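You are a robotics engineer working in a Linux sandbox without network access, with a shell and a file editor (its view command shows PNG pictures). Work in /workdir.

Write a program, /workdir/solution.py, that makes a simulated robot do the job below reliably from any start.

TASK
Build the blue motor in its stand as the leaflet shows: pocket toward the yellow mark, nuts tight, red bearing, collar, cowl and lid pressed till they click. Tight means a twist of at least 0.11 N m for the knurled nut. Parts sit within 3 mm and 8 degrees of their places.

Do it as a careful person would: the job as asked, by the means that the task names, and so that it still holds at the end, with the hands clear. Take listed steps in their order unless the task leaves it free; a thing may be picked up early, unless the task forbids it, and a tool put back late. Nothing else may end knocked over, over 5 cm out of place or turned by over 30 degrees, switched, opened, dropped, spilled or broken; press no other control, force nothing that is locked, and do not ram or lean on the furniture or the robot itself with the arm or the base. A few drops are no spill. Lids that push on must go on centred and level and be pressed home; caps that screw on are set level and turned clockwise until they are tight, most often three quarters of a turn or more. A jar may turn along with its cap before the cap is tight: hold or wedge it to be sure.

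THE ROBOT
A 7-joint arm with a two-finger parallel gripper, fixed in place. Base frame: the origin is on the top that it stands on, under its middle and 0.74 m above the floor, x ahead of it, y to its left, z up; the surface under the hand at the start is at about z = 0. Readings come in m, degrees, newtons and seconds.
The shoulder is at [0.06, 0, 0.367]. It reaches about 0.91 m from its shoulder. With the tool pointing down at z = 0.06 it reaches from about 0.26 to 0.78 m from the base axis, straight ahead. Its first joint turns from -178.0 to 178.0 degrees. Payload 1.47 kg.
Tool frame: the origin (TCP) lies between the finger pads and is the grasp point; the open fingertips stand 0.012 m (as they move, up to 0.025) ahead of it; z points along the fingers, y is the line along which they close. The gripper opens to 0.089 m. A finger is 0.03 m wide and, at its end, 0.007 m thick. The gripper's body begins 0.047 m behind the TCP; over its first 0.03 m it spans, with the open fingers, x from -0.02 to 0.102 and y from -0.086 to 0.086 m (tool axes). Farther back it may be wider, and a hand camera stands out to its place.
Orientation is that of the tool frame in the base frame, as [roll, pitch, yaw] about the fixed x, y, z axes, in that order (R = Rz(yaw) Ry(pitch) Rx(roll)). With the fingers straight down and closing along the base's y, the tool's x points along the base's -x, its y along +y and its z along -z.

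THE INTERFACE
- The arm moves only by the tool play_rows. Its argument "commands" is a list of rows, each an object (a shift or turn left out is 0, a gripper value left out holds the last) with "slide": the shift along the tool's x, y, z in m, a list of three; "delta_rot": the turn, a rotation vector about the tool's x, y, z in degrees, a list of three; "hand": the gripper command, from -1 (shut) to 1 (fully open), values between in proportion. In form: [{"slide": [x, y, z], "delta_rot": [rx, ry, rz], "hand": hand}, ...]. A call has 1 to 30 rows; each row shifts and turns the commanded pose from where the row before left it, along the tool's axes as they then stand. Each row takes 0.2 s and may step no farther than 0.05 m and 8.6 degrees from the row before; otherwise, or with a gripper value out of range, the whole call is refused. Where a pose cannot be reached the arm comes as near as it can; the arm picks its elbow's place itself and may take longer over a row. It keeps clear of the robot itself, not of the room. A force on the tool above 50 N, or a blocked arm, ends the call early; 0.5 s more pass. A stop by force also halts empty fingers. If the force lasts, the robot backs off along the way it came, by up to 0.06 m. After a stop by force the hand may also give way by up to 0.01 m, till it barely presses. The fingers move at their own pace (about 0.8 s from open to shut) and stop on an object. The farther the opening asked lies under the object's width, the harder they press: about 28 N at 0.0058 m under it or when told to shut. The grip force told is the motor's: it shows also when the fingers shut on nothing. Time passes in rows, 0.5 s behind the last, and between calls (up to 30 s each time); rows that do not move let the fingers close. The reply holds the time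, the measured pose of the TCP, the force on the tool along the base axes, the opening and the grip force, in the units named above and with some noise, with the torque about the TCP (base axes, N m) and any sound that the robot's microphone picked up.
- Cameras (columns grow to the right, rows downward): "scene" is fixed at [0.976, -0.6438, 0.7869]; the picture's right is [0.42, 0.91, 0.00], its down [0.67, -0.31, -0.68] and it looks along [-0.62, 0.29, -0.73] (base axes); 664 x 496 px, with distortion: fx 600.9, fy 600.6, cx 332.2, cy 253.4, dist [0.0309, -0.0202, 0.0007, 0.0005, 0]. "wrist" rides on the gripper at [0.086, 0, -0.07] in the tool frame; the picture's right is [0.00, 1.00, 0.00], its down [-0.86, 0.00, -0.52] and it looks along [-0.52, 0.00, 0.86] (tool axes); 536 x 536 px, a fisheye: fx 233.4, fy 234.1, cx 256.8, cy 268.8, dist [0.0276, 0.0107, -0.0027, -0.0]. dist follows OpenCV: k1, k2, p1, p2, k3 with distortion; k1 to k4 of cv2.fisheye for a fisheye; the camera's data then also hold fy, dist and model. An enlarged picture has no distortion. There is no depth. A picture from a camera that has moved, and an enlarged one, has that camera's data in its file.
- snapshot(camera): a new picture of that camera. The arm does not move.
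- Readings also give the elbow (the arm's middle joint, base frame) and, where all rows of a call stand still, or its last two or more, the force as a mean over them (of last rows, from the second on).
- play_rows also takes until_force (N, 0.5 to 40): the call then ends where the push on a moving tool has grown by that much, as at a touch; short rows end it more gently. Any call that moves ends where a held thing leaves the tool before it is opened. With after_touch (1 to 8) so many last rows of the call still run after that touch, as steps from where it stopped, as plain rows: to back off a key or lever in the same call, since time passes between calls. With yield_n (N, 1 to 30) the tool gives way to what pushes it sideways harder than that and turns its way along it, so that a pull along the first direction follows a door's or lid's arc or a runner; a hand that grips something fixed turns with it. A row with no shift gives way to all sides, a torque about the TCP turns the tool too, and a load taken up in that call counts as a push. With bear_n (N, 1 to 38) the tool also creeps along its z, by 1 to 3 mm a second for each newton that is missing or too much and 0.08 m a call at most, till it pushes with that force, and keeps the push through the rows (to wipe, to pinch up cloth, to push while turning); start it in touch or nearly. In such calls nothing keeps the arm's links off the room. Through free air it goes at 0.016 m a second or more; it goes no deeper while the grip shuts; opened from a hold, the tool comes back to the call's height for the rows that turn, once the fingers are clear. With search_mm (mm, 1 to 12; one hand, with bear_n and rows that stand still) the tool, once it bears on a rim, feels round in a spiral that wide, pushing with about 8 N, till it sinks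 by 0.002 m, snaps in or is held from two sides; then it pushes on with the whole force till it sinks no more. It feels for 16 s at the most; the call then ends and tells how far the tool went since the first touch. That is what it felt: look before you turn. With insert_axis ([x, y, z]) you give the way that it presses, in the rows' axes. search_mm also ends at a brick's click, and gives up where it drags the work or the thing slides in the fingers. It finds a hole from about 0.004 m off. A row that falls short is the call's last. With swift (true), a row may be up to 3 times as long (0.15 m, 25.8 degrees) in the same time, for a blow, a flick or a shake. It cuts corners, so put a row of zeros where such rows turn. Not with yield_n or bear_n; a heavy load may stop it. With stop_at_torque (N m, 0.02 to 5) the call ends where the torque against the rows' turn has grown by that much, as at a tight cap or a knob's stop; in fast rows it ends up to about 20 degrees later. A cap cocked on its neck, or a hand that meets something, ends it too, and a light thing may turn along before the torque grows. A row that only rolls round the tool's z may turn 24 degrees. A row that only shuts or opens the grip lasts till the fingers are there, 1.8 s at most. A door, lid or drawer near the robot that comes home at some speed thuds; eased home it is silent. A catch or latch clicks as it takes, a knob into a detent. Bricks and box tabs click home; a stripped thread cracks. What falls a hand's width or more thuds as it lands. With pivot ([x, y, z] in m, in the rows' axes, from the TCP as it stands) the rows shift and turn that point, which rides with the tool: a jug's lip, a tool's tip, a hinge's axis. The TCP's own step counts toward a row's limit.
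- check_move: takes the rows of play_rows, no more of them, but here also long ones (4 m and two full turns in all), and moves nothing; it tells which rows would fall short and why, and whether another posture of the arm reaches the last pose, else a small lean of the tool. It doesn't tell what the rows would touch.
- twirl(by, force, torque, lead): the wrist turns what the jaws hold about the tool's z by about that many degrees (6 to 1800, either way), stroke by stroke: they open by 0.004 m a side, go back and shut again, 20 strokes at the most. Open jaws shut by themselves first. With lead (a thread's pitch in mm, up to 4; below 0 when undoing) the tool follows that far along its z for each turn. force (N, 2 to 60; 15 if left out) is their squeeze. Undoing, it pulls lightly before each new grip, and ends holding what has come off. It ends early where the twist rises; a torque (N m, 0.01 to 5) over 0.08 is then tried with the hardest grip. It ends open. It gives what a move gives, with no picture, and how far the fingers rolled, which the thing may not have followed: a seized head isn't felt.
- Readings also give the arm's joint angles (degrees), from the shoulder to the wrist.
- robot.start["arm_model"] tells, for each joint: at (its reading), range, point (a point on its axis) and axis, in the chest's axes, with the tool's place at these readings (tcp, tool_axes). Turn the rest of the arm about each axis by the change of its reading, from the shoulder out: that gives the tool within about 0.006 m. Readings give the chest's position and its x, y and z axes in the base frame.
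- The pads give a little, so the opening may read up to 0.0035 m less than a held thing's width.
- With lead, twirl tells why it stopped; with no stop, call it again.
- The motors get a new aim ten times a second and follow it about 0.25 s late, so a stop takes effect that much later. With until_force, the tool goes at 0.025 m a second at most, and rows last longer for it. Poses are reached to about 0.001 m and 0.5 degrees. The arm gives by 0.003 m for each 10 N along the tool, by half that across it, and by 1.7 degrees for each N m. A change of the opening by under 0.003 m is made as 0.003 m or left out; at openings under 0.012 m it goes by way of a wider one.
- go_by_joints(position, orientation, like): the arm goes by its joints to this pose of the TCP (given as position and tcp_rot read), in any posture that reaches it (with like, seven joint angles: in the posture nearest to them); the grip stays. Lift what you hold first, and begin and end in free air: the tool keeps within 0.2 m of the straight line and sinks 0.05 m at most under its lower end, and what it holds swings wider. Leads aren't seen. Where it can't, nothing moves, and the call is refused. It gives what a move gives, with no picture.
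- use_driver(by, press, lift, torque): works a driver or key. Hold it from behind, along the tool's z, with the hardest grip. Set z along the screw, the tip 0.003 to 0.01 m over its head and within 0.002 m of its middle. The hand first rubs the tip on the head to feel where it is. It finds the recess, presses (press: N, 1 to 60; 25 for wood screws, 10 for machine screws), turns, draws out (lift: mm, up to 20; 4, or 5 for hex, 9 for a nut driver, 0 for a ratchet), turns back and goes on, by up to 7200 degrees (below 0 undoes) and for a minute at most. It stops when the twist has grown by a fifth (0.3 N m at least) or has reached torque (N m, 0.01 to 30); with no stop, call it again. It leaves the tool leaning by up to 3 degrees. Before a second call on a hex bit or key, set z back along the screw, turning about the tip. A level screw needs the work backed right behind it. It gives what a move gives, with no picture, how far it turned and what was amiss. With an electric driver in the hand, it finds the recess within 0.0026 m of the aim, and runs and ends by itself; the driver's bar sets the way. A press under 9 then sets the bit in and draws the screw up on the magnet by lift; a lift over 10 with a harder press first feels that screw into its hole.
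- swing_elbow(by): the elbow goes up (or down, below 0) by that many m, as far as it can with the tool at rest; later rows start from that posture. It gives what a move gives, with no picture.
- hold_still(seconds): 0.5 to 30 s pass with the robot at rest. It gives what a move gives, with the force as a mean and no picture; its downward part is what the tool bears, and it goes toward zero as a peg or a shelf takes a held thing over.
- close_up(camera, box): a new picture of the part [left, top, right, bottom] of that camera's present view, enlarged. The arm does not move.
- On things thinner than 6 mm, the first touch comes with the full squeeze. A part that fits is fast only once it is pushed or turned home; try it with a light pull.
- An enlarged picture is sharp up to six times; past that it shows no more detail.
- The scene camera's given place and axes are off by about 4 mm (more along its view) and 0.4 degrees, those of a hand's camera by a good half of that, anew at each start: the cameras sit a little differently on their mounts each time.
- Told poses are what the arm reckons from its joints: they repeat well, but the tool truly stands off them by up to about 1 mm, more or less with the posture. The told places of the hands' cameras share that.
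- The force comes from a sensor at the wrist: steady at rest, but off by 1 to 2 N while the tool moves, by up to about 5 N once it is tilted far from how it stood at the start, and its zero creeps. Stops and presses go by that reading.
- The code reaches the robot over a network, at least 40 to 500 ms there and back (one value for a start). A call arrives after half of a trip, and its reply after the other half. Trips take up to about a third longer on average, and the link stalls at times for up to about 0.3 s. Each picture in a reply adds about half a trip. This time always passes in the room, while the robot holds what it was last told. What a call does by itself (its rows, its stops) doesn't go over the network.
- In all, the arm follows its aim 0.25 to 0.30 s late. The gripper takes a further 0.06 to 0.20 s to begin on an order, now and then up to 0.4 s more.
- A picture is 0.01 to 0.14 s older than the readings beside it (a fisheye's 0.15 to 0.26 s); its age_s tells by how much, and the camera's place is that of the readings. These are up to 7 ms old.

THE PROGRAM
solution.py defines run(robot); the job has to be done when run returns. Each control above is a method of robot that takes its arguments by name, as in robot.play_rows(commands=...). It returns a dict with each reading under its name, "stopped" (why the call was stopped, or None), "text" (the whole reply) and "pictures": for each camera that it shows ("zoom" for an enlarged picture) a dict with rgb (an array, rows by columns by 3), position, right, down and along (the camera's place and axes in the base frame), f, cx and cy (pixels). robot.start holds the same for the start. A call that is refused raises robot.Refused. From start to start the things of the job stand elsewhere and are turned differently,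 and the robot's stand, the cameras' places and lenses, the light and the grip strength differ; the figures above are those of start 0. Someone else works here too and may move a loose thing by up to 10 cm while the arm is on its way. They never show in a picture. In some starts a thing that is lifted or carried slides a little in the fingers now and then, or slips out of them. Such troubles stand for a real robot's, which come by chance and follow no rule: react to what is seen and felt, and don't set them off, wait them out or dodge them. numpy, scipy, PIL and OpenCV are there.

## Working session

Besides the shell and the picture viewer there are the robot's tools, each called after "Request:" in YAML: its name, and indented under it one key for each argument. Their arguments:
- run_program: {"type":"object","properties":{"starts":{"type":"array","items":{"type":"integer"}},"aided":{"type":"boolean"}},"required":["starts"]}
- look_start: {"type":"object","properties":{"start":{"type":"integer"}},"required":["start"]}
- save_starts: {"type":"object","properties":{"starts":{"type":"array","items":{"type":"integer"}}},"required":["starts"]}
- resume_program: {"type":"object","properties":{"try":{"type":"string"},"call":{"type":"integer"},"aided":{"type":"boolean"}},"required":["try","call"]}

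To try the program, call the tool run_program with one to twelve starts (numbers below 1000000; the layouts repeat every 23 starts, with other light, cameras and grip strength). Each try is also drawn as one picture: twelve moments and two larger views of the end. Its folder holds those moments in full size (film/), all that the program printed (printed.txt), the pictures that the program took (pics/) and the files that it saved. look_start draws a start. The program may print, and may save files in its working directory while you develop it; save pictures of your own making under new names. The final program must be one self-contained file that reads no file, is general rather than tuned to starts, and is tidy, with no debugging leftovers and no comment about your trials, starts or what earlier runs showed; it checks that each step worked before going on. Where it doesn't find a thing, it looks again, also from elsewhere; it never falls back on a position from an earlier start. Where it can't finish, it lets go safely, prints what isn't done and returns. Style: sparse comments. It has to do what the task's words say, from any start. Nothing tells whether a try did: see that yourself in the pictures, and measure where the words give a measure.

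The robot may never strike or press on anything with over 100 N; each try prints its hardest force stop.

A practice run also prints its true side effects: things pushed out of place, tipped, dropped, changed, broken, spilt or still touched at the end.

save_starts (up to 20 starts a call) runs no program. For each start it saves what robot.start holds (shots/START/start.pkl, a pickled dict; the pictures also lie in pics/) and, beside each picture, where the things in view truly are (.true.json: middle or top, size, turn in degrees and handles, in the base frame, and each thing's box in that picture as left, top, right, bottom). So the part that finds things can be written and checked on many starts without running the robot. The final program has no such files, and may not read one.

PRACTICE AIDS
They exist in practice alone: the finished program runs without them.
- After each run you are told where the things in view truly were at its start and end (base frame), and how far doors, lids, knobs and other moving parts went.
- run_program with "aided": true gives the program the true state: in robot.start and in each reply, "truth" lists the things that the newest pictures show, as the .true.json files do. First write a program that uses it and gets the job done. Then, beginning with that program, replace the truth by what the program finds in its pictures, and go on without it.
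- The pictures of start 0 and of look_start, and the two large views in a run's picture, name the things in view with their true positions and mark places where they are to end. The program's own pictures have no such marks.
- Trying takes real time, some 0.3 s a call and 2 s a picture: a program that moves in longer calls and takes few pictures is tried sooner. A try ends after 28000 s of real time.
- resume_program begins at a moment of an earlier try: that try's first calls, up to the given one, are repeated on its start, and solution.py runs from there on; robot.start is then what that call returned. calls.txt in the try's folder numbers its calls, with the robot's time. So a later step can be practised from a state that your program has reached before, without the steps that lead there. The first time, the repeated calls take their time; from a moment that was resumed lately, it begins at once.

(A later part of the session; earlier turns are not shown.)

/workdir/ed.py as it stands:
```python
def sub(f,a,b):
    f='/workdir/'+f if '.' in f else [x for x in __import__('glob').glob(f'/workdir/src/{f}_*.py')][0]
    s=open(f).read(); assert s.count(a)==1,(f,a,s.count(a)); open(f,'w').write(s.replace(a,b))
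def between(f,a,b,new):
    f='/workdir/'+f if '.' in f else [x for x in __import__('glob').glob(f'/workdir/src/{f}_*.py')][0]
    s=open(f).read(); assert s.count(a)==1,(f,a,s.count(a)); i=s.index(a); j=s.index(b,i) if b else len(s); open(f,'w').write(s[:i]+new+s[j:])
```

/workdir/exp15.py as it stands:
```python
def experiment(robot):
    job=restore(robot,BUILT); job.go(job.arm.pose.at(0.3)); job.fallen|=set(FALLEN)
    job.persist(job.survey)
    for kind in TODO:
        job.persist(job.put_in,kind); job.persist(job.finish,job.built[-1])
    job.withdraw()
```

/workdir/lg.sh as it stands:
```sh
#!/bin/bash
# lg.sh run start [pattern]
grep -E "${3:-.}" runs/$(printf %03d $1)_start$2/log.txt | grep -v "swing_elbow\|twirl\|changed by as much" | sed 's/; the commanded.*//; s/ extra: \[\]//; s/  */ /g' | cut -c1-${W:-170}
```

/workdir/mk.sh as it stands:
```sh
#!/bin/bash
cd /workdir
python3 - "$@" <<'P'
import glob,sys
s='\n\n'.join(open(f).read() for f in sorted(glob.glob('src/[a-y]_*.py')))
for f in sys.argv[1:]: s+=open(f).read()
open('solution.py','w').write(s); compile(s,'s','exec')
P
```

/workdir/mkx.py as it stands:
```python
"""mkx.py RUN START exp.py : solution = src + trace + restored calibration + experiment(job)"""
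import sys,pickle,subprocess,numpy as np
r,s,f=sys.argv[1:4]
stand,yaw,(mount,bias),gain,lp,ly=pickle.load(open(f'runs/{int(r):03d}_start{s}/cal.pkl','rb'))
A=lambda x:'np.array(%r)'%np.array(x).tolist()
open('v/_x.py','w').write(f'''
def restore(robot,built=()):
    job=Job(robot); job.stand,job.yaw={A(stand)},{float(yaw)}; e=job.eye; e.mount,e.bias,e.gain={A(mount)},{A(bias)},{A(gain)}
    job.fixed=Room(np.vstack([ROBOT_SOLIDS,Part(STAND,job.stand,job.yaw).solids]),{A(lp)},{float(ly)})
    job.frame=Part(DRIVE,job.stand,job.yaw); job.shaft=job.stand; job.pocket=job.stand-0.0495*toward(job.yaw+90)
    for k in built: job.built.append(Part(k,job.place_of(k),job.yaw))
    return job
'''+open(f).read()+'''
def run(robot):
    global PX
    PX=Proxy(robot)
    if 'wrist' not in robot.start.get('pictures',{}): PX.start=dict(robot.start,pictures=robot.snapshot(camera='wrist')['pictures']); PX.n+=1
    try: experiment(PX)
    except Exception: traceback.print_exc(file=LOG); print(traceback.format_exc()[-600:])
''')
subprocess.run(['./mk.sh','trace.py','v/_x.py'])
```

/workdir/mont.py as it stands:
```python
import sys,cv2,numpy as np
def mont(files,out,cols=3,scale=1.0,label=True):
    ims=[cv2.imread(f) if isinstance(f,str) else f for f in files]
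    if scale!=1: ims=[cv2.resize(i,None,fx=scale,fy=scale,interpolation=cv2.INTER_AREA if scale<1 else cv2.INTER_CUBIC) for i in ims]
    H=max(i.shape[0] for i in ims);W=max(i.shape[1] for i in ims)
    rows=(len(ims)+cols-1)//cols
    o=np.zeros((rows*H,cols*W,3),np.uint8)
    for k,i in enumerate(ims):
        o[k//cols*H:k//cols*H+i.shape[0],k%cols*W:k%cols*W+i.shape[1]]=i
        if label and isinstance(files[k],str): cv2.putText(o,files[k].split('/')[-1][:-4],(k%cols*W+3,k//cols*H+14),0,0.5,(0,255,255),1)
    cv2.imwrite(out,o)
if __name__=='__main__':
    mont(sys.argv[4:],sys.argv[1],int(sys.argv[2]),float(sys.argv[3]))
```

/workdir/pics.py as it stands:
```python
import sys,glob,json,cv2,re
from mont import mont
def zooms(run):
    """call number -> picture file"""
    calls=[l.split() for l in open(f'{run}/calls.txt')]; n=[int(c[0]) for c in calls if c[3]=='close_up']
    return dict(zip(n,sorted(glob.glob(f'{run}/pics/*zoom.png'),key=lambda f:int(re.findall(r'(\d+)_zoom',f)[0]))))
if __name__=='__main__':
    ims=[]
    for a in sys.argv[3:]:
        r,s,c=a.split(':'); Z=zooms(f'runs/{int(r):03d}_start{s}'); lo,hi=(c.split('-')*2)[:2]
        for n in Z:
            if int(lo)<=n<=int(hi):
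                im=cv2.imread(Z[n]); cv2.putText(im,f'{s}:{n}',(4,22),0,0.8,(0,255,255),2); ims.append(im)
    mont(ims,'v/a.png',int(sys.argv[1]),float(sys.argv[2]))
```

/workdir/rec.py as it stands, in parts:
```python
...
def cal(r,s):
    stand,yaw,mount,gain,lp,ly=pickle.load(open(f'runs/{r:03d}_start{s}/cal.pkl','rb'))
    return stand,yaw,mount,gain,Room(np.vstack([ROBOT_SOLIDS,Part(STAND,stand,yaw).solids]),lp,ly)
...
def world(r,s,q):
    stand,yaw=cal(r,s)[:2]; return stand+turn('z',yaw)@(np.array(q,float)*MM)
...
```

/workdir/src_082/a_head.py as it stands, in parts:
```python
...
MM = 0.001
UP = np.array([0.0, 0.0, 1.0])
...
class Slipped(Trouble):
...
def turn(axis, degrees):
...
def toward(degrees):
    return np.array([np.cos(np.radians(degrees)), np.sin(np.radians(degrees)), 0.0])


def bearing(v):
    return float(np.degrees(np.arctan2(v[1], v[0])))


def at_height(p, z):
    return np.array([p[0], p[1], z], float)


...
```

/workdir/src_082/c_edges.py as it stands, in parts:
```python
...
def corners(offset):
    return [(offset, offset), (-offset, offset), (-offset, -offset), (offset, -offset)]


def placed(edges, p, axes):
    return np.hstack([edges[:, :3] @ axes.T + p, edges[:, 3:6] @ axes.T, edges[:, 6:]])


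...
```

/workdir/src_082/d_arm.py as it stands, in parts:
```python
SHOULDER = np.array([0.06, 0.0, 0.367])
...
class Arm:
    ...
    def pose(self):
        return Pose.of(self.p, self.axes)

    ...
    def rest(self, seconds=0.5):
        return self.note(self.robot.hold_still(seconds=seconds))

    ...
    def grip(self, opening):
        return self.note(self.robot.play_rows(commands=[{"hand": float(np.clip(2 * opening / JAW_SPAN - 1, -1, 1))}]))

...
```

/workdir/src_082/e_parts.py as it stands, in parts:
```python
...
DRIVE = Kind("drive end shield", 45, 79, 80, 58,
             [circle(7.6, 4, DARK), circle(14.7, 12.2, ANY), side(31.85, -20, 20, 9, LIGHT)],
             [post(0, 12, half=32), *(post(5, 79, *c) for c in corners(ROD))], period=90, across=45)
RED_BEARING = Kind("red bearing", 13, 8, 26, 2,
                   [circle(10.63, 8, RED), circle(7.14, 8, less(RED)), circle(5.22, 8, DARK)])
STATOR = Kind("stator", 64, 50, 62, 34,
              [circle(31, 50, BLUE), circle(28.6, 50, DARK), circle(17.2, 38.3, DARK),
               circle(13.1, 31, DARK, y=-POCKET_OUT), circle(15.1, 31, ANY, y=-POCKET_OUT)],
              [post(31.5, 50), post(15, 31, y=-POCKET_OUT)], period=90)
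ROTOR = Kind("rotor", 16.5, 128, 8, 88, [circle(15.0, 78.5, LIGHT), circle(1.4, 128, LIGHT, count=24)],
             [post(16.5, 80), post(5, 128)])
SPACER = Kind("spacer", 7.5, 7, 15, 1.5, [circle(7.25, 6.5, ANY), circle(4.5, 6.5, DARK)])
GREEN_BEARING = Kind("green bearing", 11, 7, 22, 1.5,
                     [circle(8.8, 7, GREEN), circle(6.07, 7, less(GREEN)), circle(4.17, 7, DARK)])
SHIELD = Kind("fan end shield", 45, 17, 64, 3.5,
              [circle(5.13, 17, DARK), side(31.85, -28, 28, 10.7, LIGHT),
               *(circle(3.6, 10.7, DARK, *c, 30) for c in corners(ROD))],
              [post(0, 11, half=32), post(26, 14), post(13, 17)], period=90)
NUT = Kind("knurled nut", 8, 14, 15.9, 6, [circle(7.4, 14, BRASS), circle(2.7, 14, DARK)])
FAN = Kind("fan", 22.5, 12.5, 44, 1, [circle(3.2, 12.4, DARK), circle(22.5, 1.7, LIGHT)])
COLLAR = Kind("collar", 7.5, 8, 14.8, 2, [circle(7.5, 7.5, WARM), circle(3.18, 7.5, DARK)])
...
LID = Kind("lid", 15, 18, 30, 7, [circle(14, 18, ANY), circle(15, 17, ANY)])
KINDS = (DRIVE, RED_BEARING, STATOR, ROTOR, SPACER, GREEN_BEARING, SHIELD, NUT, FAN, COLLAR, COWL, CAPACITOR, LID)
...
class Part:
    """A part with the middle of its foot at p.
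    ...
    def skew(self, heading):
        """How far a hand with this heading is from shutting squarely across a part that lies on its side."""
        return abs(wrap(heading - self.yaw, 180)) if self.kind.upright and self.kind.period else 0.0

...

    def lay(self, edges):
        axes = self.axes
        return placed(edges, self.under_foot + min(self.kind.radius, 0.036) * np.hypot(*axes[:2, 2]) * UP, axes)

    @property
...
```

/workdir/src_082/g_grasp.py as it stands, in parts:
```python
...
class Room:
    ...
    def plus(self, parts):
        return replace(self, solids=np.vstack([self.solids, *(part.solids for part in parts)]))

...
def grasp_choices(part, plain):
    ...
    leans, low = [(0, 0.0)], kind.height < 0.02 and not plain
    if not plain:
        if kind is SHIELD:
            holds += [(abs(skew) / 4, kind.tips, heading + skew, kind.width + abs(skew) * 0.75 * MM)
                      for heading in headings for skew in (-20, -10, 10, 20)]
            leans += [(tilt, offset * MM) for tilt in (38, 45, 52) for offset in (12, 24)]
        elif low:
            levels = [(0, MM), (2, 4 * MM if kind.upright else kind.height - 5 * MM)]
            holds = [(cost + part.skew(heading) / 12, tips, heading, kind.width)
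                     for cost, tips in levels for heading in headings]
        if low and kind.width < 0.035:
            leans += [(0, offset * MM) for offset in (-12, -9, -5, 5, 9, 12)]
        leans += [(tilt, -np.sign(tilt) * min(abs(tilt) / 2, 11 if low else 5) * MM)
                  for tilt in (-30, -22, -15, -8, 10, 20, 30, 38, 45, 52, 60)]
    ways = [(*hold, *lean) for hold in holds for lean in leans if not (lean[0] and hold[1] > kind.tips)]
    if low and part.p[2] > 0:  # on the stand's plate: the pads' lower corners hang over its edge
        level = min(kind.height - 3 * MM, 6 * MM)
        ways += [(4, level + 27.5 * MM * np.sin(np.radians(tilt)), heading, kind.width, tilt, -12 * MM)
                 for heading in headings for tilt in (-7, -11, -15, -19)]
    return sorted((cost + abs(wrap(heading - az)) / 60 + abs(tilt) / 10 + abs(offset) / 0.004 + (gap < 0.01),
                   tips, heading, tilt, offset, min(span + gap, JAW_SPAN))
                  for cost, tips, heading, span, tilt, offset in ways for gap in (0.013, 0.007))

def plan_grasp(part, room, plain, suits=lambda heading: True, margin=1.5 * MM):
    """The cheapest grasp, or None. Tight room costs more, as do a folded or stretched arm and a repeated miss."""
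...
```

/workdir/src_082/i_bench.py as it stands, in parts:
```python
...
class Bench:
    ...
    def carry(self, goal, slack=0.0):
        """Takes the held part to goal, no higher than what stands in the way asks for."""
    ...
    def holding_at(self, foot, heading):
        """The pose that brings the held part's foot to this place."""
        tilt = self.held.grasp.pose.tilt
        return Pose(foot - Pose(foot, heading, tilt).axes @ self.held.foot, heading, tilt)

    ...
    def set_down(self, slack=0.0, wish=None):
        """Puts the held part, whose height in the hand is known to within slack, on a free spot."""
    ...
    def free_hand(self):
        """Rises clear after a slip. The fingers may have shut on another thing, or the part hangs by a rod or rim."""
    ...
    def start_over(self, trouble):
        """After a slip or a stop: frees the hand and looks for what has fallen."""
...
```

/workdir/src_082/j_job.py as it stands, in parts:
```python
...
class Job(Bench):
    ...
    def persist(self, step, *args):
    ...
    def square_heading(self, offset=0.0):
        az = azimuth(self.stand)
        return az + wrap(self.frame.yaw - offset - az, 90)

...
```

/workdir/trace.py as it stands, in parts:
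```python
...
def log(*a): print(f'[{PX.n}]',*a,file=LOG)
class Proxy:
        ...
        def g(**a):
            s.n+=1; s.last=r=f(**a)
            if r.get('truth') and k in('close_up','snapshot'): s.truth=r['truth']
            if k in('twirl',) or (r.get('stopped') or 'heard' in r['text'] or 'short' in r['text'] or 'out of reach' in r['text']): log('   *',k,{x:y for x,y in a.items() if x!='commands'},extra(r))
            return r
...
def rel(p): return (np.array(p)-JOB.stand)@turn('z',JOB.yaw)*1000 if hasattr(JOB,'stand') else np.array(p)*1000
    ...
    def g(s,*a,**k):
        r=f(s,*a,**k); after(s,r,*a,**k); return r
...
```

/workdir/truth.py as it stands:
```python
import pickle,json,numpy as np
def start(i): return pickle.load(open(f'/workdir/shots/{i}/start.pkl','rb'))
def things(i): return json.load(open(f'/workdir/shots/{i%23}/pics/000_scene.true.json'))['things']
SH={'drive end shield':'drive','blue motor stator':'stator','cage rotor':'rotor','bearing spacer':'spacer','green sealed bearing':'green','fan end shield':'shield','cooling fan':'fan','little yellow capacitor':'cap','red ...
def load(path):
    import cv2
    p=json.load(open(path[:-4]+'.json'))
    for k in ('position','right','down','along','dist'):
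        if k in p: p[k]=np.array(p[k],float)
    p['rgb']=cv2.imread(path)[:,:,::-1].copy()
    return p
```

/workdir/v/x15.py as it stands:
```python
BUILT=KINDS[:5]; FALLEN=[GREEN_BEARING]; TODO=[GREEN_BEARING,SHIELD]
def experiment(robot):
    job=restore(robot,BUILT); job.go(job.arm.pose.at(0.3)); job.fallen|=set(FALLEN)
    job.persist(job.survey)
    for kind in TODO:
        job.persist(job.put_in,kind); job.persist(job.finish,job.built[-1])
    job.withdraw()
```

View /workdir/v/a.png

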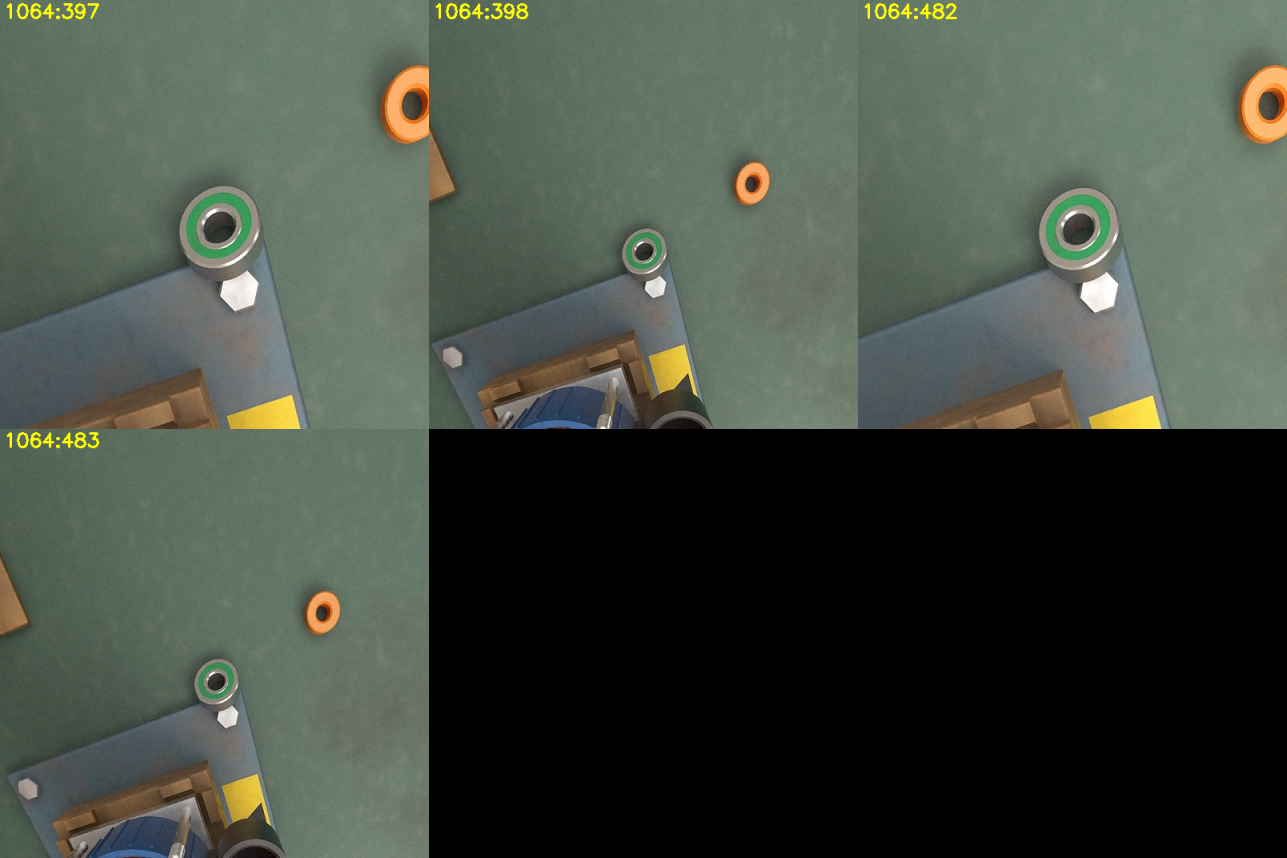

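```bash
cd /workdir && cat dev.py | head -20; cat > v/e1.py <<'E'
from ed import *
sub('e','''    def lay(self, edges):
        axes = self.axes
        return placed(edges, self.under_foot + min(self.kind.radius, 0.036) * np.hypot(*axes[:2, 2]) * UP, axes)
''','''    def rise(self, heading=None):
        """How far leaning lifts the part's middle, or the lower of the two spots that a hand would shut on."""
        slope = self.axes[:, 2] * [1, 1, 0]
        across = 0.0 if heading is None else abs(slope @ toward(heading + 90))
        return min(self.kind.radius, 0.036) * (np.linalg.norm(slope) - across)

    def lay(self, edges):
        return placed(edges, self.under_foot + self.rise() * UP, self.axes)
''')
sub('g','''            holds = [(cost + part.skew(heading) / 12, tips, heading, kind.width)
                     for cost, tips in levels for heading in headings]
''','''            holds = [(cost + part.skew(heading) / 12, tips + (cost > 0) * part.rise(heading), heading, kind.width)
                     for cost, tips in levels for heading in headings]
''')
E
PYTHONPATH=. python3 v/e1.py; cat > v/c1.py <<'E'
from rec import *
import time
r,s=82,1064
stand,yaw,_,_,fixed=cal(r,s)
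def built(n):
    Z={DRIVE:40,RED_BEARING:44,STATOR:49,ROTOR:10,SPACER:90,GREEN_BEARING:97,SHIELD:96,FAN:114.7}
    return [Part(k,at_height(stand,z*MM),yaw) for k,z in Z.items() if k in KINDS[:n]]
room=fixed.plus(built(5))
a=yaw+90
p=Part(GREEN_BEARING,world(r,s,[70.1,-55,0]),0,lean=tuple(33*toward(a)[:2]),dropped=True)
print(p.axes[:,2]@turn('z',yaw))
t=time.time(); g=plan_grasp(p,room,False); print(g and (g.cost,g.pose.heading-yaw,g.pose.tilt,(g.pose.p-stand)@turn('z',yaw)*1000),time.time()-t)
E
PYTHONPATH=.:$PYTHONPATH python3 v/c1.py
```

```text
import glob,pickle,sys
for f in sorted(glob.glob('/workdir/src/[a-y]_*.py')): exec(compile(open(f).read(),f,'exec'))
from truth import *
from mont import mont
np.set_printoptions(precision=3,suppress=True,linewidth=150)
def draw(view,edges,s=1):
    im=np.clip(view.rgb,0,255).astype(np.uint8)[:,:,::-1].copy()
    if s!=1: im=cv2.resize(im,None,fx=s,fy=s,interpolation=cv2.INTER_CUBIC)
    for u,v in view.project(edges[:,:3]): cv2.circle(im,(int(((u+.5)*s-.5)*16),int(((v+.5)*s-.5)*16)),12,(255,0,255),-1,cv2.LINE_AA,4)
    return im
def grid_img(view,o,ex,ey,x0,x1,y0,y1,s,grid=5,gamma=0.8):
    xs=np.arange(x0,x1,s);ys=np.arange(y0,y1,s)
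    X,Y=np.meshgrid(xs,ys)
    im=view.sample(view.project(o+(X[...,None]*np.array(ex)+Y[...,None]*np.array(ey))/1000))[:,:,::-1]
    im=(255*np.clip(im/255.,0,1)**gamma).astype(np.uint8).copy()
    if grid:
        ov=im.copy()
        for x in range(int(np.ceil(x0/grid))*grid,int(x1),grid):
            c=int(round((x-x0)/s)); cv2.line(ov,(c,0),(c,len(ys)),(0,0,255),1)
        for y in range(int(np.ceil(y0/grid))*grid,int(y1),grid):
[0.545 0.    0.839]
(np.float64(8.83772800241401), np.float64(2.3477932640647197), 0, array([ 75.096, -54.795,  32.709])) 1.289647102355957
```

```bash
cd /workdir && (echo "BUILT=KINDS[:5]; FALLEN=[GREEN_BEARING]; TODO=[GREEN_BEARING]"; cat exp15.py) > v/x15.py; python3 mkx.py 82 1064 v/x15.py; cat > v/c2.py <<'E'
from rec import *
import time
r,s=int(sys.argv[1]),int(sys.argv[2])
stand,yaw,_,_,fixed=cal(r,s)
def built(n):
    Z={DRIVE:40,RED_BEARING:44,STATOR:49,ROTOR:10,SPACER:90,GREEN_BEARING:97,SHIELD:96,FAN:114.7}
    return [Part(k,at_height(stand,z*MM),yaw) for k,z in Z.items() if k in KINDS[:n]]
print('stand',stand,yaw,'shoulder at',((SHOULDER-stand)@turn('z',yaw))[:2])
for kind in (GREEN_BEARING,NUT):
    room=fixed.plus(built(KINDS.index(kind))); print(kind.name)
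    R=kind.radius/MM
    for y in range(84,-85,-12):
        row=''
        for x in range(-84,85,12):
            m=max(abs(x),abs(y))
            if m<40+R or any(np.hypot(x-a,y-b)<5+R for a,b in corners(56)): row+=' '; continue
            lean=()
            if 66<m<66+R:
                d=bearing([x*(abs(x)==m),y*(abs(y)==m)])+yaw; lean=tuple(np.degrees(np.arcsin(min(.6,5/(m-66+R))))*toward(d+90)[:2])
            p=Part(kind,world(r,s,[x,y,6*(m<=66)]),0,lean=lean,dropped=True)
            row+=('l' if lean else '.') if plan_grasp(p,room,False) else '#'
        print('%4d'%y,' '.join(row),flush=True)
E
(PYTHONPATH=.:$PYTHONPATH timeout 1500 python3 v/c2.py 82 1064 > v/c2a.txt 2>&1 &) ; (PYTHONPATH=.:$PYTHONPATH timeout 1500 python3 v/c2.py 82 1060 > v/c2b.txt 2>&1 &); sleep 1
```

```text
(no output)
```

Request:
resume_program:
  try: "082_start1064"
  call: 394

```text
start 1064: the program ran to its end; ended at 654 s after 94 calls; force stops 0; side effects: none; picture: runs/083_start1064/film.png
truly, at the start (base frame, m): drive end shield middle [0.3, 0.063, 0.04], turned -145.0 degrees; blue motor stator middle [0.178, 0.053, 0.025], turned 42.0 degrees; cage rotor middle [0.197, 0.151, 0.064], turned -139.0 degrees; bearing spacer middle [0.286, 0.228, 0.004], turned -64.0 degrees; green sealed bearing middle [0.456, 0.128, 0.004], turned 6.0 degrees; fan end shield middle [0.595, 0.362, 0.009], turned -134.0 degrees; cooling fan middle [0.698, 0.424, 0.006], turned 107.0 degrees; little yellow capacitor middle [0.531, 0.423, 0.022], turned 87.0 degrees; red sealed bearing middle [0.257, 0.002, 0.004], turned 58.0 degrees; knurled nut middle [0.23, 0.094, 0.007], turned 23.0 degrees; knurled nut middle [0.283, -0.056, 0.007], turned 95.0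 degrees; knurled nut middle [0.369, 0.032, 0.007], turned -48.0 degrees; knurled nut middle [0.301, 0.296, 0.007], turned -27.0 degrees; fan collar middle [0.507, 0.175, 0.004], turned 164.0 degrees; blue fan cowl middle [0.588, 0.51, 0.018], turned -49.0 degrees; pocket lid middle [0.382, -0.045, 0.009], turned -62.0 degrees
truly, at the end (base frame, m): drive end shield middle [0.371, 0.195, 0.08], turned -135.0 degrees; blue motor stator middle [0.383, 0.183, 0.074], turned 45.0 degrees; cage rotor middle [0.372, 0.195, 0.074], turned -142.0 degrees; green sealed bearing middle [0.372, 0.195, 0.101], turned 54.0 degrees; fan end shield middle [0.595, 0.362, 0.009], turned -134.0 degrees; cooling fan middle [0.698, 0.424, 0.006], turned 107.0 degrees; little yellow capacitor middle [0.531, 0.423, 0.022], turned 87.0 degrees; knurled nut middle [0.234, 0.097, 0.007], turned 30.0 degrees; knurled nut middle [0.283, -0.056, 0.007], turned 95.0 degrees; knurled nut middle [0.369, 0.032, 0.007], turned -48.0 degrees; knurled nut middle [0.301, 0.296, 0.007], turned -27.0 degrees; fan collar middle [0.507, 0.175, 0.004], turned 164.0 degrees; blue fan cowl middle [0.588, 0.51, 0.018], turned -49.0 degrees; pocket lid middle [0.382, -0.045, 0.009], turned -62.0 degrees; rotor rest middle [0.442, 0.35, 0.024], turned 45.0 degrees; leaflet middle [0.212, 0.46, 0.133], turned 40.0 degrees
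```

```bash
cd /workdir && W=200 ./lg.sh 83 1064 | grep -v "sweep\| via " | tail -22; paste v/c2a.txt v/c2b.txt | cut -c1-110
```

```text
[39] survey [371.9 193.6 0. ] 44.6 mount [-2.5 -0.5 1.1 -0.9 1.9 -0.6] [-0.7 0.7 0. -0.9 0.9 0. ] gain [0.96, 1.0, 1.02] knurl:0.99 knurl:0.94 knurl:0.98 lid:0.62 rotor:1.00 colla:0.98 knurl:0.96 gree
[44] measure MISS green bearing LYING 192 [-55.4 -65.8 6. ] 0.00 
[49] measure green bearing LEAN 33 [ 70.1 -55.2 0. ] 0.43 
[61] lift green bearing [ 70.1 -55.2 0. ] cost 8.8 tilt 0 roll 20 w 21.6 [-5.2 0. 32.5] 
[66] set_down [120.3 -59.6 0. ]
[71] measure green bearing [119.6 -59.3 0. ] 1.00 
[80] lift green bearing [119.6 -59.3 0. ] cost 0.0 tilt 0 roll 0 w 21.6 [ 0.2 -0. 26.5] 
[82] in hand green d [-0.6 0.2 0. ] q 0.82 [119.6 -59.4 0. ] w 21.6 
[86] in hand green d [-0.3 0. 0. ] q 0.93 [ 0.1 -0.3 153.8] w 21.6 
[88] bear 5 yield_n foot [ 0.8 -0.5 96.9] w 21.6 [-0.08, -0.26, 1.04]
[93] locate green bearing [ 0.7 -0.1 97. ] yaw 0.0 q 0.85 
[93] DONE green bearing t 652 shaft [0. 0. 0.]
stand [0.372 0.194 0.   ] 44.61403863115912 shoulder at [-0.358  0.081]	stand [0.551 0.125 0.   ] 0.0416501104
green bearing	green bearing
  84 . . . . . . . . . . . . . . .	  84 . . . . . . . . . . . . . . .
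  72 . l l # # # # l # # # # l l .	  72 . l l # # # # # # # # # l l .
  60 . l     . . . . . . .     l .	  60 . l     . . . . . . #     l .
  48 . #                       # .	  48 . l                       # .
  36 . # #                   . # .	  36 . l #                   . # .
  24 . # .                   . # .	  24 . l .                   . # .
  12 . # .                   . # .	  12 . l .                   . # .
   0 . # .                   . l .	   0 . # .                   . # .
 -12 . # .                   . l .	 -12 . # .                   . # .
 -24 . # .                   . l .	 -24 . # .                   . # .
 -36 . # #                   . # .	 -36 . # #                   # # .
 -48 . #                       l .	 -48 . #                       # .
 -60 . l     # . # # # . #     l .	 -60 . l     # . # # # # #     l .
 -72 . l l # # # # # # # # l l l .	 -72 . l l l # # # # # # # # l l .
 -84 . . . . . . . . . . . . . . .	 -84 . . . . . . . . . . . . . . .
knurled nut	knurled nut
  84 . . . . . . . . . . . . . . .	  84 . . . . . . . . . . . . . . .
  72 . l l l # l l l l l # l l l .	  72 . l l l # l l l l l # l l l .
  60 . l     . . . . . . .     l .	  60 . l     . . . . . . .     l .
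  48 . l     # . . . . . #     l .	  48 . l     # . . . . . #     l .
  36 . # . #               # . # .	  36 . l . #               # . # .
  24 . l . .               . . l .	  24 . l . .               . . l .
  12 . l . .               . . l .	  12 . l . .               . . l .
   0 . l . .               . . l .	   0 . l . .               . . l .
	 -12 . l . .               . . l .
```

```bash
cd /workdir && pkill -f v/c2.py; cat > v/e1.py <<'E'
from ed import *
sub('g','''for lean in leans if not (lean[0] and hold[1] > kind.tips)]''','''for lean in leans if part.lean or not lean[0] or hold[1] <= kind.tips]''')
E
PYTHONPATH=. python3 v/e1.py; sed -i 's/for kind in (GREEN_BEARING,NUT):/for kind in (GREEN_BEARING,COLLAR):/; s/            p=Part(kind,world/            if not lean: row+="-"; continue\n            p=Part(kind,world/; s/range(84,-85,-12)/(72,48,24,0,-24,-48,-72)/; s/range(-84,85,12)/(-72,-48,-24,0,24,48,72)/' v/c2.py
(PYTHONPATH=.:$PYTHONPATH timeout 500 python3 v/c2.py 82 1064 > v/c2a.txt 2>&1 &) ; PYTHONPATH=.:$PYTHONPATH timeout 500 python3 v/c2.py 82 1060 > v/c2b.txt 2>&1; sleep 15; paste v/c2a.txt v/c2b.txt | cut -c1-110
```

```text
stand [0.372 0.194 0.   ] 44.61403863115912 shoulder at [-0.358  0.081]	stand [0.551 0.125 0.   ] 0.0416501104
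green bearing	green bearing
  72 l l l l l l l	  72 l l l l l l l
  48 #           l	  48 l           #
  24 l           l	  24 l           l
   0 l           l	   0 l           l
 -24 l           l	 -24 l           l
 -48 #           l	 -48 l           l
 -72 l l # # # l l	 -72 l l # # # l l
collar	collar
  72 l l l l l l l	  72 l l l l l l l
  48 #   - - -   l	  48 l   - - -   l
  24 l -       - l	  24 l -       - l
   0 l -       - l	   0 l -       - l
 -24 l -       - l	 -24 l -       - l
 -48 #   - - -   l	 -48 l   - - -   l
 -72 l l # # # l l	 -72 l l # # # l l
```

```bash
cd /workdir && cat > stress3.py <<'E'

def build(s):
    s.persist(s.find_stand); s.frame=Part(DRIVE,s.stand,s.yaw); s.persist(s.survey); s.persist(s.clear_stand)
    for kind in KINDS[:4]:
        s.persist(s.put_in,kind); s.persist(s.finish,s.built[-1])
    rng=np.random.default_rng(int(s.stand[0]*1e7)); a=s.arm; res=[]; dead=set()
    for kind in (GREEN_BEARING,SPACER,NUT,GREEN_BEARING,COLLAR,FAN,LID,SPACER,GREEN_BEARING):
        if kind in dead: continue
        stage='pre'
        try:
            s.persist(s.take,kind); stage='FAIL'
            side=rng.choice([0,0,90,180,180,270])+s.yaw; r=kind.radius
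            off=(0.066+rng.uniform(-0.5,0.8)*r)*toward(side)+rng.uniform(-0.062,0.062)*toward(side+90)
            s.carry(s.holding_at(at_height(s.stand+off,0.065),s.square_heading()))
            log('DROP',kind.name,rel(s.foot))
            a.holding=0; a.grip(a.opening+0.008); a.rest(1.0); a.grip(0)
            s.start_over(Slipped('test')); s.persist(s.take,kind); s.set_down(); res.append(kind.name[:3]); log('RECOVERED',kind.name)
        except Trouble as t:
            res.append(kind.name[:3]+':'+stage); log('GAVE UP',t); dead.add(kind)
            if s.held: s.free_hand()
    print(' '.join(res))
Job.build=build
E
./mk.sh trace.py stress3.py
```

```text
(no output)
```

Request:
run_program:
  starts: [749,750,751,752,753,754,755,756]
  aided: true

```text
start 749: the program ran to its end; ended at 2974 s after 1517 calls; force stops 0; side effects: none; picture: runs/084_start749/film.png
truly, at the start (base frame, m): drive end shield middle [0.158, -0.322, 0.04], turned -92.0 degrees; blue motor stator middle [0.171, -0.185, 0.025], turned 12.0 degrees; cage rotor middle [0.717, -0.206, 0.064], turned -93.0 degrees; bearing spacer middle [0.281, -0.142, 0.004], turned -53.0 degrees; green sealed bearing middle [0.531, -0.305, 0.004], turned 123.0 degrees; fan end shield middle [0.452, -0.027, 0.009], turned 0.0 degrees; cooling fan middle [0.341, -0.189, 0.006], turned 143.0 degrees; little yellow capacitor middle [0.3, -0.294, 0.022], turned -87.0 degrees; red sealed bearing middle [0.219, -0.038, 0.004], turned -41.0 degrees; knurled nut middle [0.358, -0.123, 0.007], turned 128.0 degrees; knurled nut middle [0.329, -0.068, 0.007], turned 167.0 degrees; knurled nut middle [0.526, -0.216, 0.007], turned 145.0 degrees; knurled nut middle [0.739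, -0.357, 0.007], turned -109.0 degrees; fan collar middle [0.49, -0.254, 0.004], turned 120.0 degrees; blue fan cowl middle [0.747, -0.29, 0.018], turned -164.0 degrees; pocket lid middle [0.314, -0.024, 0.009], turned 6.0 degrees
truly, at the end (base frame, m): 
gre spa knu:FAIL gre col fan lid spa gre:FAIL
built 4 calls 1517 real 4019 cpu 933

start 750: the program ran to its end; ended at 2736 s after 1503 calls; force stops 0; side effects: none; picture: runs/084_start750/film.png
truly, at the start (base frame, m): drive end shield middle [0.328, -0.132, 0.04], turned -48.0 degrees; blue motor stator middle [0.11, -0.18, 0.025], turned 146.0 degrees; cage rotor middle [0.658, 0.011, 0.064], turned -19.0 degrees; bearing spacer middle [0.419, -0.244, 0.004], turned -42.0 degrees; green sealed bearing middle [0.227, -0.157, 0.004], turned 144.0 degrees; fan end shield middle [0.684, -0.296, 0.009], turned -176.0 degrees; cooling fan middle [0.678, -0.168, 0.006], turned 10.0 degrees; little yellow capacitor middle [0.192, -0.015, 0.022], turned 172.0 degrees; red sealed bearing middle [0.524, -0.03, 0.004], turned -108.0 degrees; knurled nut middle [0.288, -0.006, 0.007], turned 64.0 degrees; knurled nut middle [0.208, -0.243, 0.007], turned -171.0 degrees; knurled nut middle [0.379, -0.226, 0.007], turned -152.0 degrees; knurled nut middle [0.445, -0.285, 0.007], turned -94.0 degrees; fan collar middle [0.429, -0.321, 0.004], turned -103.0 degrees; blue fan cowl middle [0.825, -0.265, 0.018], turned 110.0 degrees; pocket lid middle [0.544, -0.23, 0.009], turned -128.0 degrees
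truly, at the end (base frame, m): drive end shield middle [0.45, -0.125, 0.08], turned -90.0 degrees; blue motor stator middle [0.45, -0.142, 0.074], turned 0.0 degrees; cage rotor middle [0.45, -0.126, 0.074], turned -20.0 degrees; bearing spacer middle [0.36, -0.021, 0.004], turned 31.0 degrees; green sealed bearing middle [0.42, -0.005, 0.004], turned 14.0 degrees; fan end shield middle [0.684, -0.296, 0.009], turned -176.0 degrees; cooling fan middle [0.495, 0.011, 0.006], turned 32.0 degrees; little yellow capacitor middle [0.192, -0.015, 0.022], turned 172.0 degrees; knurled nut middle [0.33, 0.025, 0.007], turned 70.0 degrees; knurled nut middle [0.208, -0.243, 0.007], turned -171.0 degrees; knurled nut middle [0.283, -0.179, 0.008], turned -91.0 degrees; knurled nut middle [0.45, -0.26, 0.007], turned -91.0 degrees; fan collar middle [0.375, -0.246, 0.004], turned -67.0 degrees; blue fan cowl middle [0.825, -0.265, 0.018], turned 110.0 degrees; pocket lid middle [0.614, -0.214, 0.009], turned 73.0 degrees; leaflet middle [0.413, 0.178, 0.133], turned -5.0 degrees
gre spa knu gre col fan lid spa:pre gre
built 4 calls 1503 real 4087 cpu 996

start 751: the program ran to its end; ended at 1521 s after 961 calls; force stops 0; side effects: none; picture: runs/084_start751/film.png
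truly, at the start (base frame, m): drive end shield middle [0.172, -0.39, 0.04], turned -82.0 degrees; blue motor stator middle [0.273, -0.306, 0.025], turned -93.0 degrees; cage rotor middle [0.49, -0.154, 0.064], turned -152.0 degrees; bearing spacer middle [0.52, -0.302, 0.004], turned 56.0 degrees; green sealed bearing middle [0.442, -0.342, 0.004], turned -39.0 degrees; fan end shield middle [0.726, -0.219, 0.009], turned -171.0 degrees; cooling fan middle [0.359, -0.205, 0.006], turned 179.0 degrees; little yellow capacitor middle [0.299, -0.143, 0.022], turned 123.0 degrees; red sealed bearing middle [0.545, -0.352, 0.004], turned -46.0 degrees; knurled nut middle [0.08, -0.328, 0.007], turned 51.0 degrees; knurled nut middle [0.492, -0.427, 0.007], turned -87.0 degrees; knurled nut middle [0.617, -0.269, 0.007], turned -141.0 degrees; knurled nut middle [0.199, -0.215, 0.007], turned 40.0 degrees; fan collar middle [0.714, -0.322, 0.004], turned -100.0 degrees; blue fan cowl middle [0.803, -0.318, 0.018], turned 137.0 degrees; pocket lid middle [0.532, -0.053, 0.009], turned -145.0 degrees
truly, at the end (base frame, m): drive end shield middle [0.45, -0.224, 0.08], turned -90.0 degrees; blue motor stator middle [0.451, -0.24, 0.074], turned 3.0 degrees; cage rotor middle [0.45, -0.224, 0.074], turned -132.0 degrees; bearing spacer middle [0.386, -0.265, 0.01], turned 88.0 degrees; green sealed bearing middle [0.3, -0.209, 0.004], turned 106.0 degrees; fan end shield middle [0.726, -0.219, 0.009], turned -171.0 degrees; cooling fan middle [0.585, -0.331, 0.006], turned -61.0 degrees; little yellow capacitor middle [0.299, -0.143, 0.022], turned 123.0 degrees; knurled nut middle [0.08, -0.328, 0.007], turned 51.0 degrees; knurled nut middle [0.492, -0.427, 0.007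], turned -87.0 degrees; knurled nut middle [0.496, -0.106, 0.007], turned 62.0 degrees; knurled nut middle [0.199, -0.215, 0.007], turned 40.0 degrees; fan collar middle [0.63, -0.27, 0.004], turned -93.0 degrees; blue fan cowl middle [0.803, -0.318, 0.018], turned 137.0 degrees; pocket lid middle [0.567, -0.253, 0.009], turned -134.0 degrees; leaflet middle [0.476, 0.106, 0.133], turned -6.0 degrees
gre spa:FAIL knu gre col fan lid gre
built 4 calls 961 real 1742 cpu 339

start 752: the program ran to its end; ended at 4154 s after 2067 calls; force stops 0; side effects: none; picture: runs/084_start752/film.png
truly, at the start (base frame, m): drive end shield middle [0.272, -0.028, 0.04], turned -84.0 degrees; blue motor stator middle [0.118, -0.222, 0.025], turned -173.0 degrees; cage rotor middle [0.592, 0.019, 0.064], turned -143.0 degrees; bearing spacer middle [0.376, -0.14, 0.004], turned -94.0 degrees; green sealed bearing middle [0.509, 0.035, 0.004], turned 16.0 degrees; fan end shield middle [0.584, -0.224, 0.009], turned -65.0 degrees; cooling fan middle [0.385, -0.014, 0.006], turned 167.0 degrees; little yellow capacitor middle [0.527, -0.063, 0.022], turned 73.0 degrees; red sealed bearing middle [0.322, -0.177, 0.004], turned 131.0 degrees; knurled nut middle [0.299, -0.228, 0.007], turned -62.0 degrees; knurled nut middle [0.324, -0.284, 0.007], turned -35.0 degrees; knurled nut middle [0.479, -0.252, 0.007], turned -70.0 degrees; knurled nut middle [0.658, -0.179, 0.007], turned 84.0 degrees; fan collar middle [0.375, -0.196, 0.004], turned 49.0 degrees; blue fan cowl middle [0.7, -0.253, 0.018], turned -134.0 degrees; pocket lid middle [0.202, -0.189, 0.009], turned 86.0 degrees
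truly, at the end (base frame, m): drive end shield middle [0.45, -0.125, 0.08], turned -90.0 degrees; blue motor stator middle [0.451, -0.141, 0.074], turned 4.0 degrees; cage rotor middle [0.45, -0.125, 0.074], turned -146.0 degrees; bearing spacer middle [0.33, -0.05, 0.004], turned -39.0 degrees; green sealed bearing middle [0.673, -0.177, 0.011], turned -16.0 degrees; fan end shield middle [0.584, -0.306, 0.009], turned -72.0 degrees; cooling fan middle [0.45, 0.025, 0.006], turned 116.0 degrees; little yellow capacitor middle [0.526, 0.025, 0.022], turned 84.0 degrees; knurled nut middle [0.346, -0.252, 0.007], turned -68.0 degrees; knurled nut middle [0.299, -0.29, 0.007], turned -39.0 degrees; knurled nut middle [0.452, -0.177, 0.013], turned 83.0 degrees; knurled nut middle [0.661, -0.186, 0.007], turned 84.0 degrees; fan collar middle [0.466, -0.245, 0.004], turned 162.0 degrees; blue fan cowl middle [0.706, -0.081, 0.018], turned -120.0 degrees; pocket lid middle [0.691, 0.01, 0.009], turned -23.0 degrees; leaflet middle [0.525, 0.197, 0.133], turned -9.0 degrees
gre spa knu gre:FAIL col fan lid spa:pre
built 4 calls 2067 real 5586 cpu 1508

start 753: the program ran to its end; ended at 4465 s after 1832 calls; force stops 0; side effects: none; picture: runs/084_start753/film.png
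truly, at the start (base frame, m): drive end shield middle [0.29, 0.065, 0.04], turned -32.0 degrees; blue motor stator middle [0.29, 0.204, 0.025], turned 124.0 degrees; cage rotor middle [0.45, 0.343, 0.064], turned -3.0 degrees; bearing spacer middle [0.196, 0.428, 0.004], turned -107.0 degrees; green sealed bearing middle [0.291, 0.469, 0.004], turned 88.0 degrees; fan end shield middle [0.505, 0.58, 0.009], turned 7.0 degrees; cooling fan middle [0.686, 0.522, 0.006], turned -75.0 degrees; little yellow capacitor middle [0.116, 0.245, 0.022], turned 126.0 degrees; red sealed bearing middle [0.197, 0.253, 0.004], turned -92.0 degrees; knurled nut middle [0.27, 0.418, 0.007], turned 73.0 degrees; knurled nut middle [0.456, 0.258, 0.007], turned 27.0 degrees; knurled nut middle [0.487, 0.411, 0.007], turned -6.0 degrees; knurled nut middle [0.471, 0.498, 0.007], turned -171.0 degrees; fan collar middle [0.337, 0.152, 0.004], turned -54.0 degrees; blue fan cowl middle [0.604, 0.482, 0.018], turned -23.0 degrees; pocket lid middle [0.116, 0.4, 0.009], turned 78.0 degrees
truly, at the end (base frame, m): 
gre spa knu gre col fan lid spa:pre gre:FAIL
built 4 calls 1832 real 6129 cpu 1919

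start 754: the program ran to its end; ended at 6067 s after 2894 calls; force stops 0; side effects: none; picture: runs/084_start754/film.png
truly, at the start (base frame, m): drive end shield middle [0.108, 0.374, 0.04], turned 129.0 degrees; blue motor stator middle [0.23, 0.276, 0.025], turned -126.0 degrees; cage rotor middle [0.273, 0.48, 0.064], turned 137.0 degrees; bearing spacer middle [0.223, 0.514, 0.004], turned -27.0 degrees; green sealed bearing middle [0.044, 0.422, 0.004], turned 61.0 degrees; fan end shield middle [0.341, 0.726, 0.009], turned -9.0 degrees; cooling fan middle [0.567, 0.469, 0.006], turned -163.0 degrees; little yellow capacitor middle [0.222, 0.186, 0.022], turned 38.0 degrees; red sealed bearing middle [0.034, 0.246, 0.004], turned 15.0 degrees; knurled nut middle [0.123, 0.453, 0.007], turned -51.0 degrees; knurled nut middle [0.258, 0.658, 0.007], turned -53.0 degrees; knurled nut middle [0.339, 0.501, 0.007], turned -160.0 degrees; knurled nut middle [0.382, 0.439, 0.007], turned 157.0 degrees; fan collar middle [0.429, 0.603, 0.004], turned 15.0 degrees; blue fan cowl middle [0.461, 0.484, 0.018], turned 145.0 degrees; pocket lid middle [0.334, 0.362, 0.009], turned 82.0 degrees
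truly, at the end (base frame, m): drive end shield middle [0.23, 0.406, 0.08], turned 135.0 degrees; blue motor stator middle [0.241, 0.394, 0.074], turned 45.0 degrees; cage rotor middle [0.23, 0.406, 0.074], turned 116.0 degrees; green sealed bearing middle [-0.396, 0.414, 0.011], turned -111.0 degrees; fan end shield middle [0.341, 0.726, 0.009], turned -9.0 degrees; cooling fan middle [0.177, 0.544, 0.006], turned -138.0 degrees; little yellow capacitor middle [0.222, 0.186, 0.022], turned 38.0 degrees; knurled nut middle [0.028, 0.397, 0.007], turned 24.0 degrees; knurled nut middle [0.258, 0.658, 0.007], turned -53.0 degrees; knurled nut middle [0.358, 0.492, 0.007], turned -162.0 degrees; knurled nut middle [0.382, 0.439, 0.007], turned 157.0 degrees; fan collar middle [0.29, 0.361, 0.007], turned 174.0 degrees; blue fan cowl middle [0.461, 0.484, 0.018], turned 145.0 degrees; pocket lid middle [0.431, 0.395, 0.009], turned 2.0 degrees
gre spa knu gre:FAIL col:FAIL fan lid spa:FAIL
built 4 calls 2894 real 7459 cpu 2565

start 755: the program ran to its end; ended at 4373 s after 2047 calls; force stops 0; side effects: motor bearing small on the floor; picture: runs/084_start755/film.png
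truly, at the start (base frame, m): drive end shield middle [0.484, 0.125, 0.04], turned 118.0 degrees; blue motor stator middle [0.369, 0.22, 0.025], turned -130.0 degrees; cage rotor middle [0.643, 0.571, 0.064], turned 169.0 degrees; bearing spacer middle [0.409, 0.349, 0.004], turned -150.0 degrees; green sealed bearing middle [0.62, 0.404, 0.004], turned -30.0 degrees; fan end shield middle [0.609, 0.239, 0.009], turned -117.0 degrees; cooling fan middle [0.464, 0.518, 0.006], turned -23.0 degrees; little yellow capacitor middle [0.395, 0.452, 0.022], turned 100.0 degrees; red sealed bearing middle [0.377, 0.401, 0.004], turned -106.0 degrees; knurled nut middle [0.44, 0.253, 0.007], turned 146.0 degrees; knurled nut middle [0.731, 0.277, 0.007], turned -77.0 degrees; knurled nut middle [0.385, 0.298, 0.007], turned 36.0 degrees; knurled nut middle [0.685, 0.26, 0.007], turned 69.0 degrees; fan collar middle [0.672, 0.392, 0.004], turned 60.0 degrees; blue fan cowl middle [0.712, 0.522, 0.018], turned -19.0 degrees; pocket lid middle [0.368, 0.083, 0.009], turned -45.0 degrees
truly, at the end (base frame, m): drive end shield middle [0.513, 0.336, 0.08], turned 135.0 degrees; blue motor stator middle [0.525, 0.325, 0.074], turned 49.0 degrees; cage rotor middle [0.513, 0.335, 0.074], turned 170.0 degrees; bearing spacer middle [0.641, 0.315, 0.004], turned -142.0 degrees; fan end shield middle [0.449, 0.06, 0.009], turned -132.0 degrees; cooling fan middle [0.417, 0.156, 0.006], turned -22.0 degrees; little yellow capacitor middle [0.395, 0.452, 0.022], turned 100.0 degrees; knurled nut middle [0.403, 0.207, 0.008], turned -149.0 degrees; knurled nut middle [0.661, 0.251, 0.007], turned -79.0 degrees; knurled nut middle [0.365, 0.293, 0.007], turned 37.0 degrees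; knurled nut middle [0.521, 0.198, 0.007], turned 69.0 degrees; fan collar middle [0.449, 0.212, 0.004], turned -31.0 degrees; blue fan cowl middle [0.712, 0.522, 0.018], turned -19.0 degrees; pocket lid middle [0.343, 0.209, 0.009], turned 49.0 degrees; rotor rest middle [0.583, 0.491, 0.024], turned 45.0 degrees
gre spa knu gre col fan lid spa:pre gre:FAIL
built 4 calls 2047 real 6429 cpu 2121

start 756: the program ran to its end; ended at 4196 s after 1841 calls; force stops 1, the hardest at 50 N; side effects: none; picture: runs/084_start756/film.png
truly, at the start (base frame, m): drive end shield middle [0.503, -0.128, 0.04], turned 0.0 degrees; blue motor stator middle [0.203, -0.038, 0.025], turned -1.0 degrees; cage rotor middle [0.832, -0.088, 0.064], turned 157.0 degrees; bearing spacer middle [0.574, -0.161, 0.004], turned 64.0 degrees; green sealed bearing middle [0.852, -0.196, 0.004], turned -65.0 degrees; fan end shield middle [0.727, -0.152, 0.009], turned -14.0 degrees; cooling fan middle [0.837, 0.026, 0.006], turned 2.0 degrees; little yellow capacitor middle [0.354, 0.166, 0.022], turned -44.0 degrees; red sealed bearing middle [0.459, 0.174, 0.004], turned 139.0 degrees; knurled nut middle [0.389, 0.023, 0.007], turned 113.0 degrees; knurled nut middle [0.587, -0.219, 0.007], turned -50.0 degrees; knurled nut middle [0.311, 0.022, 0.007], turned -156.0 degrees; knurled nut middle [0.76, -0.031, 0.007], turned -134.0 degrees; fan collar middle [0.395, -0.204, 0.004], turned -15.0 degrees; blue fan cowl middle [0.674, -0.064, 0.018], turned 174.0 degrees; pocket lid middle [0.407, -0.134, 0.009], turned -21.0 degrees
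truly, at the end (base frame, m): drive end shield middle [0.501, -0.025, 0.08], turned 0.0 degrees; blue motor stator middle [0.502, -0.042, 0.074], turned 4.0 degrees; cage rotor middle [0.501, -0.025, 0.074], turned 164.0 degrees; bearing spacer middle [0.62, -0.115, 0.004], turned 67.0 degrees; green sealed bearing middle [0.425, -0.011, 0.007], turned -179.0 degrees; fan end shield middle [0.727, -0.152, 0.009], turned -14.0 degrees; cooling fan middle [0.506, 0.06, 0.009], turned -2.0 degrees; little yellow capacitor middle [0.354, 0.166, 0.022], turned -44.0 degrees; knurled nut middle [0.605, -0.07, 0.007], turned -19.0 degrees; knurled nut middle [0.587, -0.219, 0.007], turned -50.0 degrees; knurled nut middle [0.311, 0.022, 0.007], turned -156.0 degrees; knurled nut middle [0.76, -0.031, 0.007], turned -134.0 degrees; fan collar middle [0.455, -0.146, 0.004], turned -22.0 degrees; blue fan cowl middle [0.674, -0.064, 0.018], turned 174.0 degrees; pocket lid middle [0.561, -0.145, 0.009], turned 108.0 degrees; rotor rest middle [0.66, 0.035, 0.024], turned 0.0 degrees
gre spa knu gre:FAIL col fan:FAIL lid spa:pre
built 4 calls 1841 real 5501 cpu 1517
```

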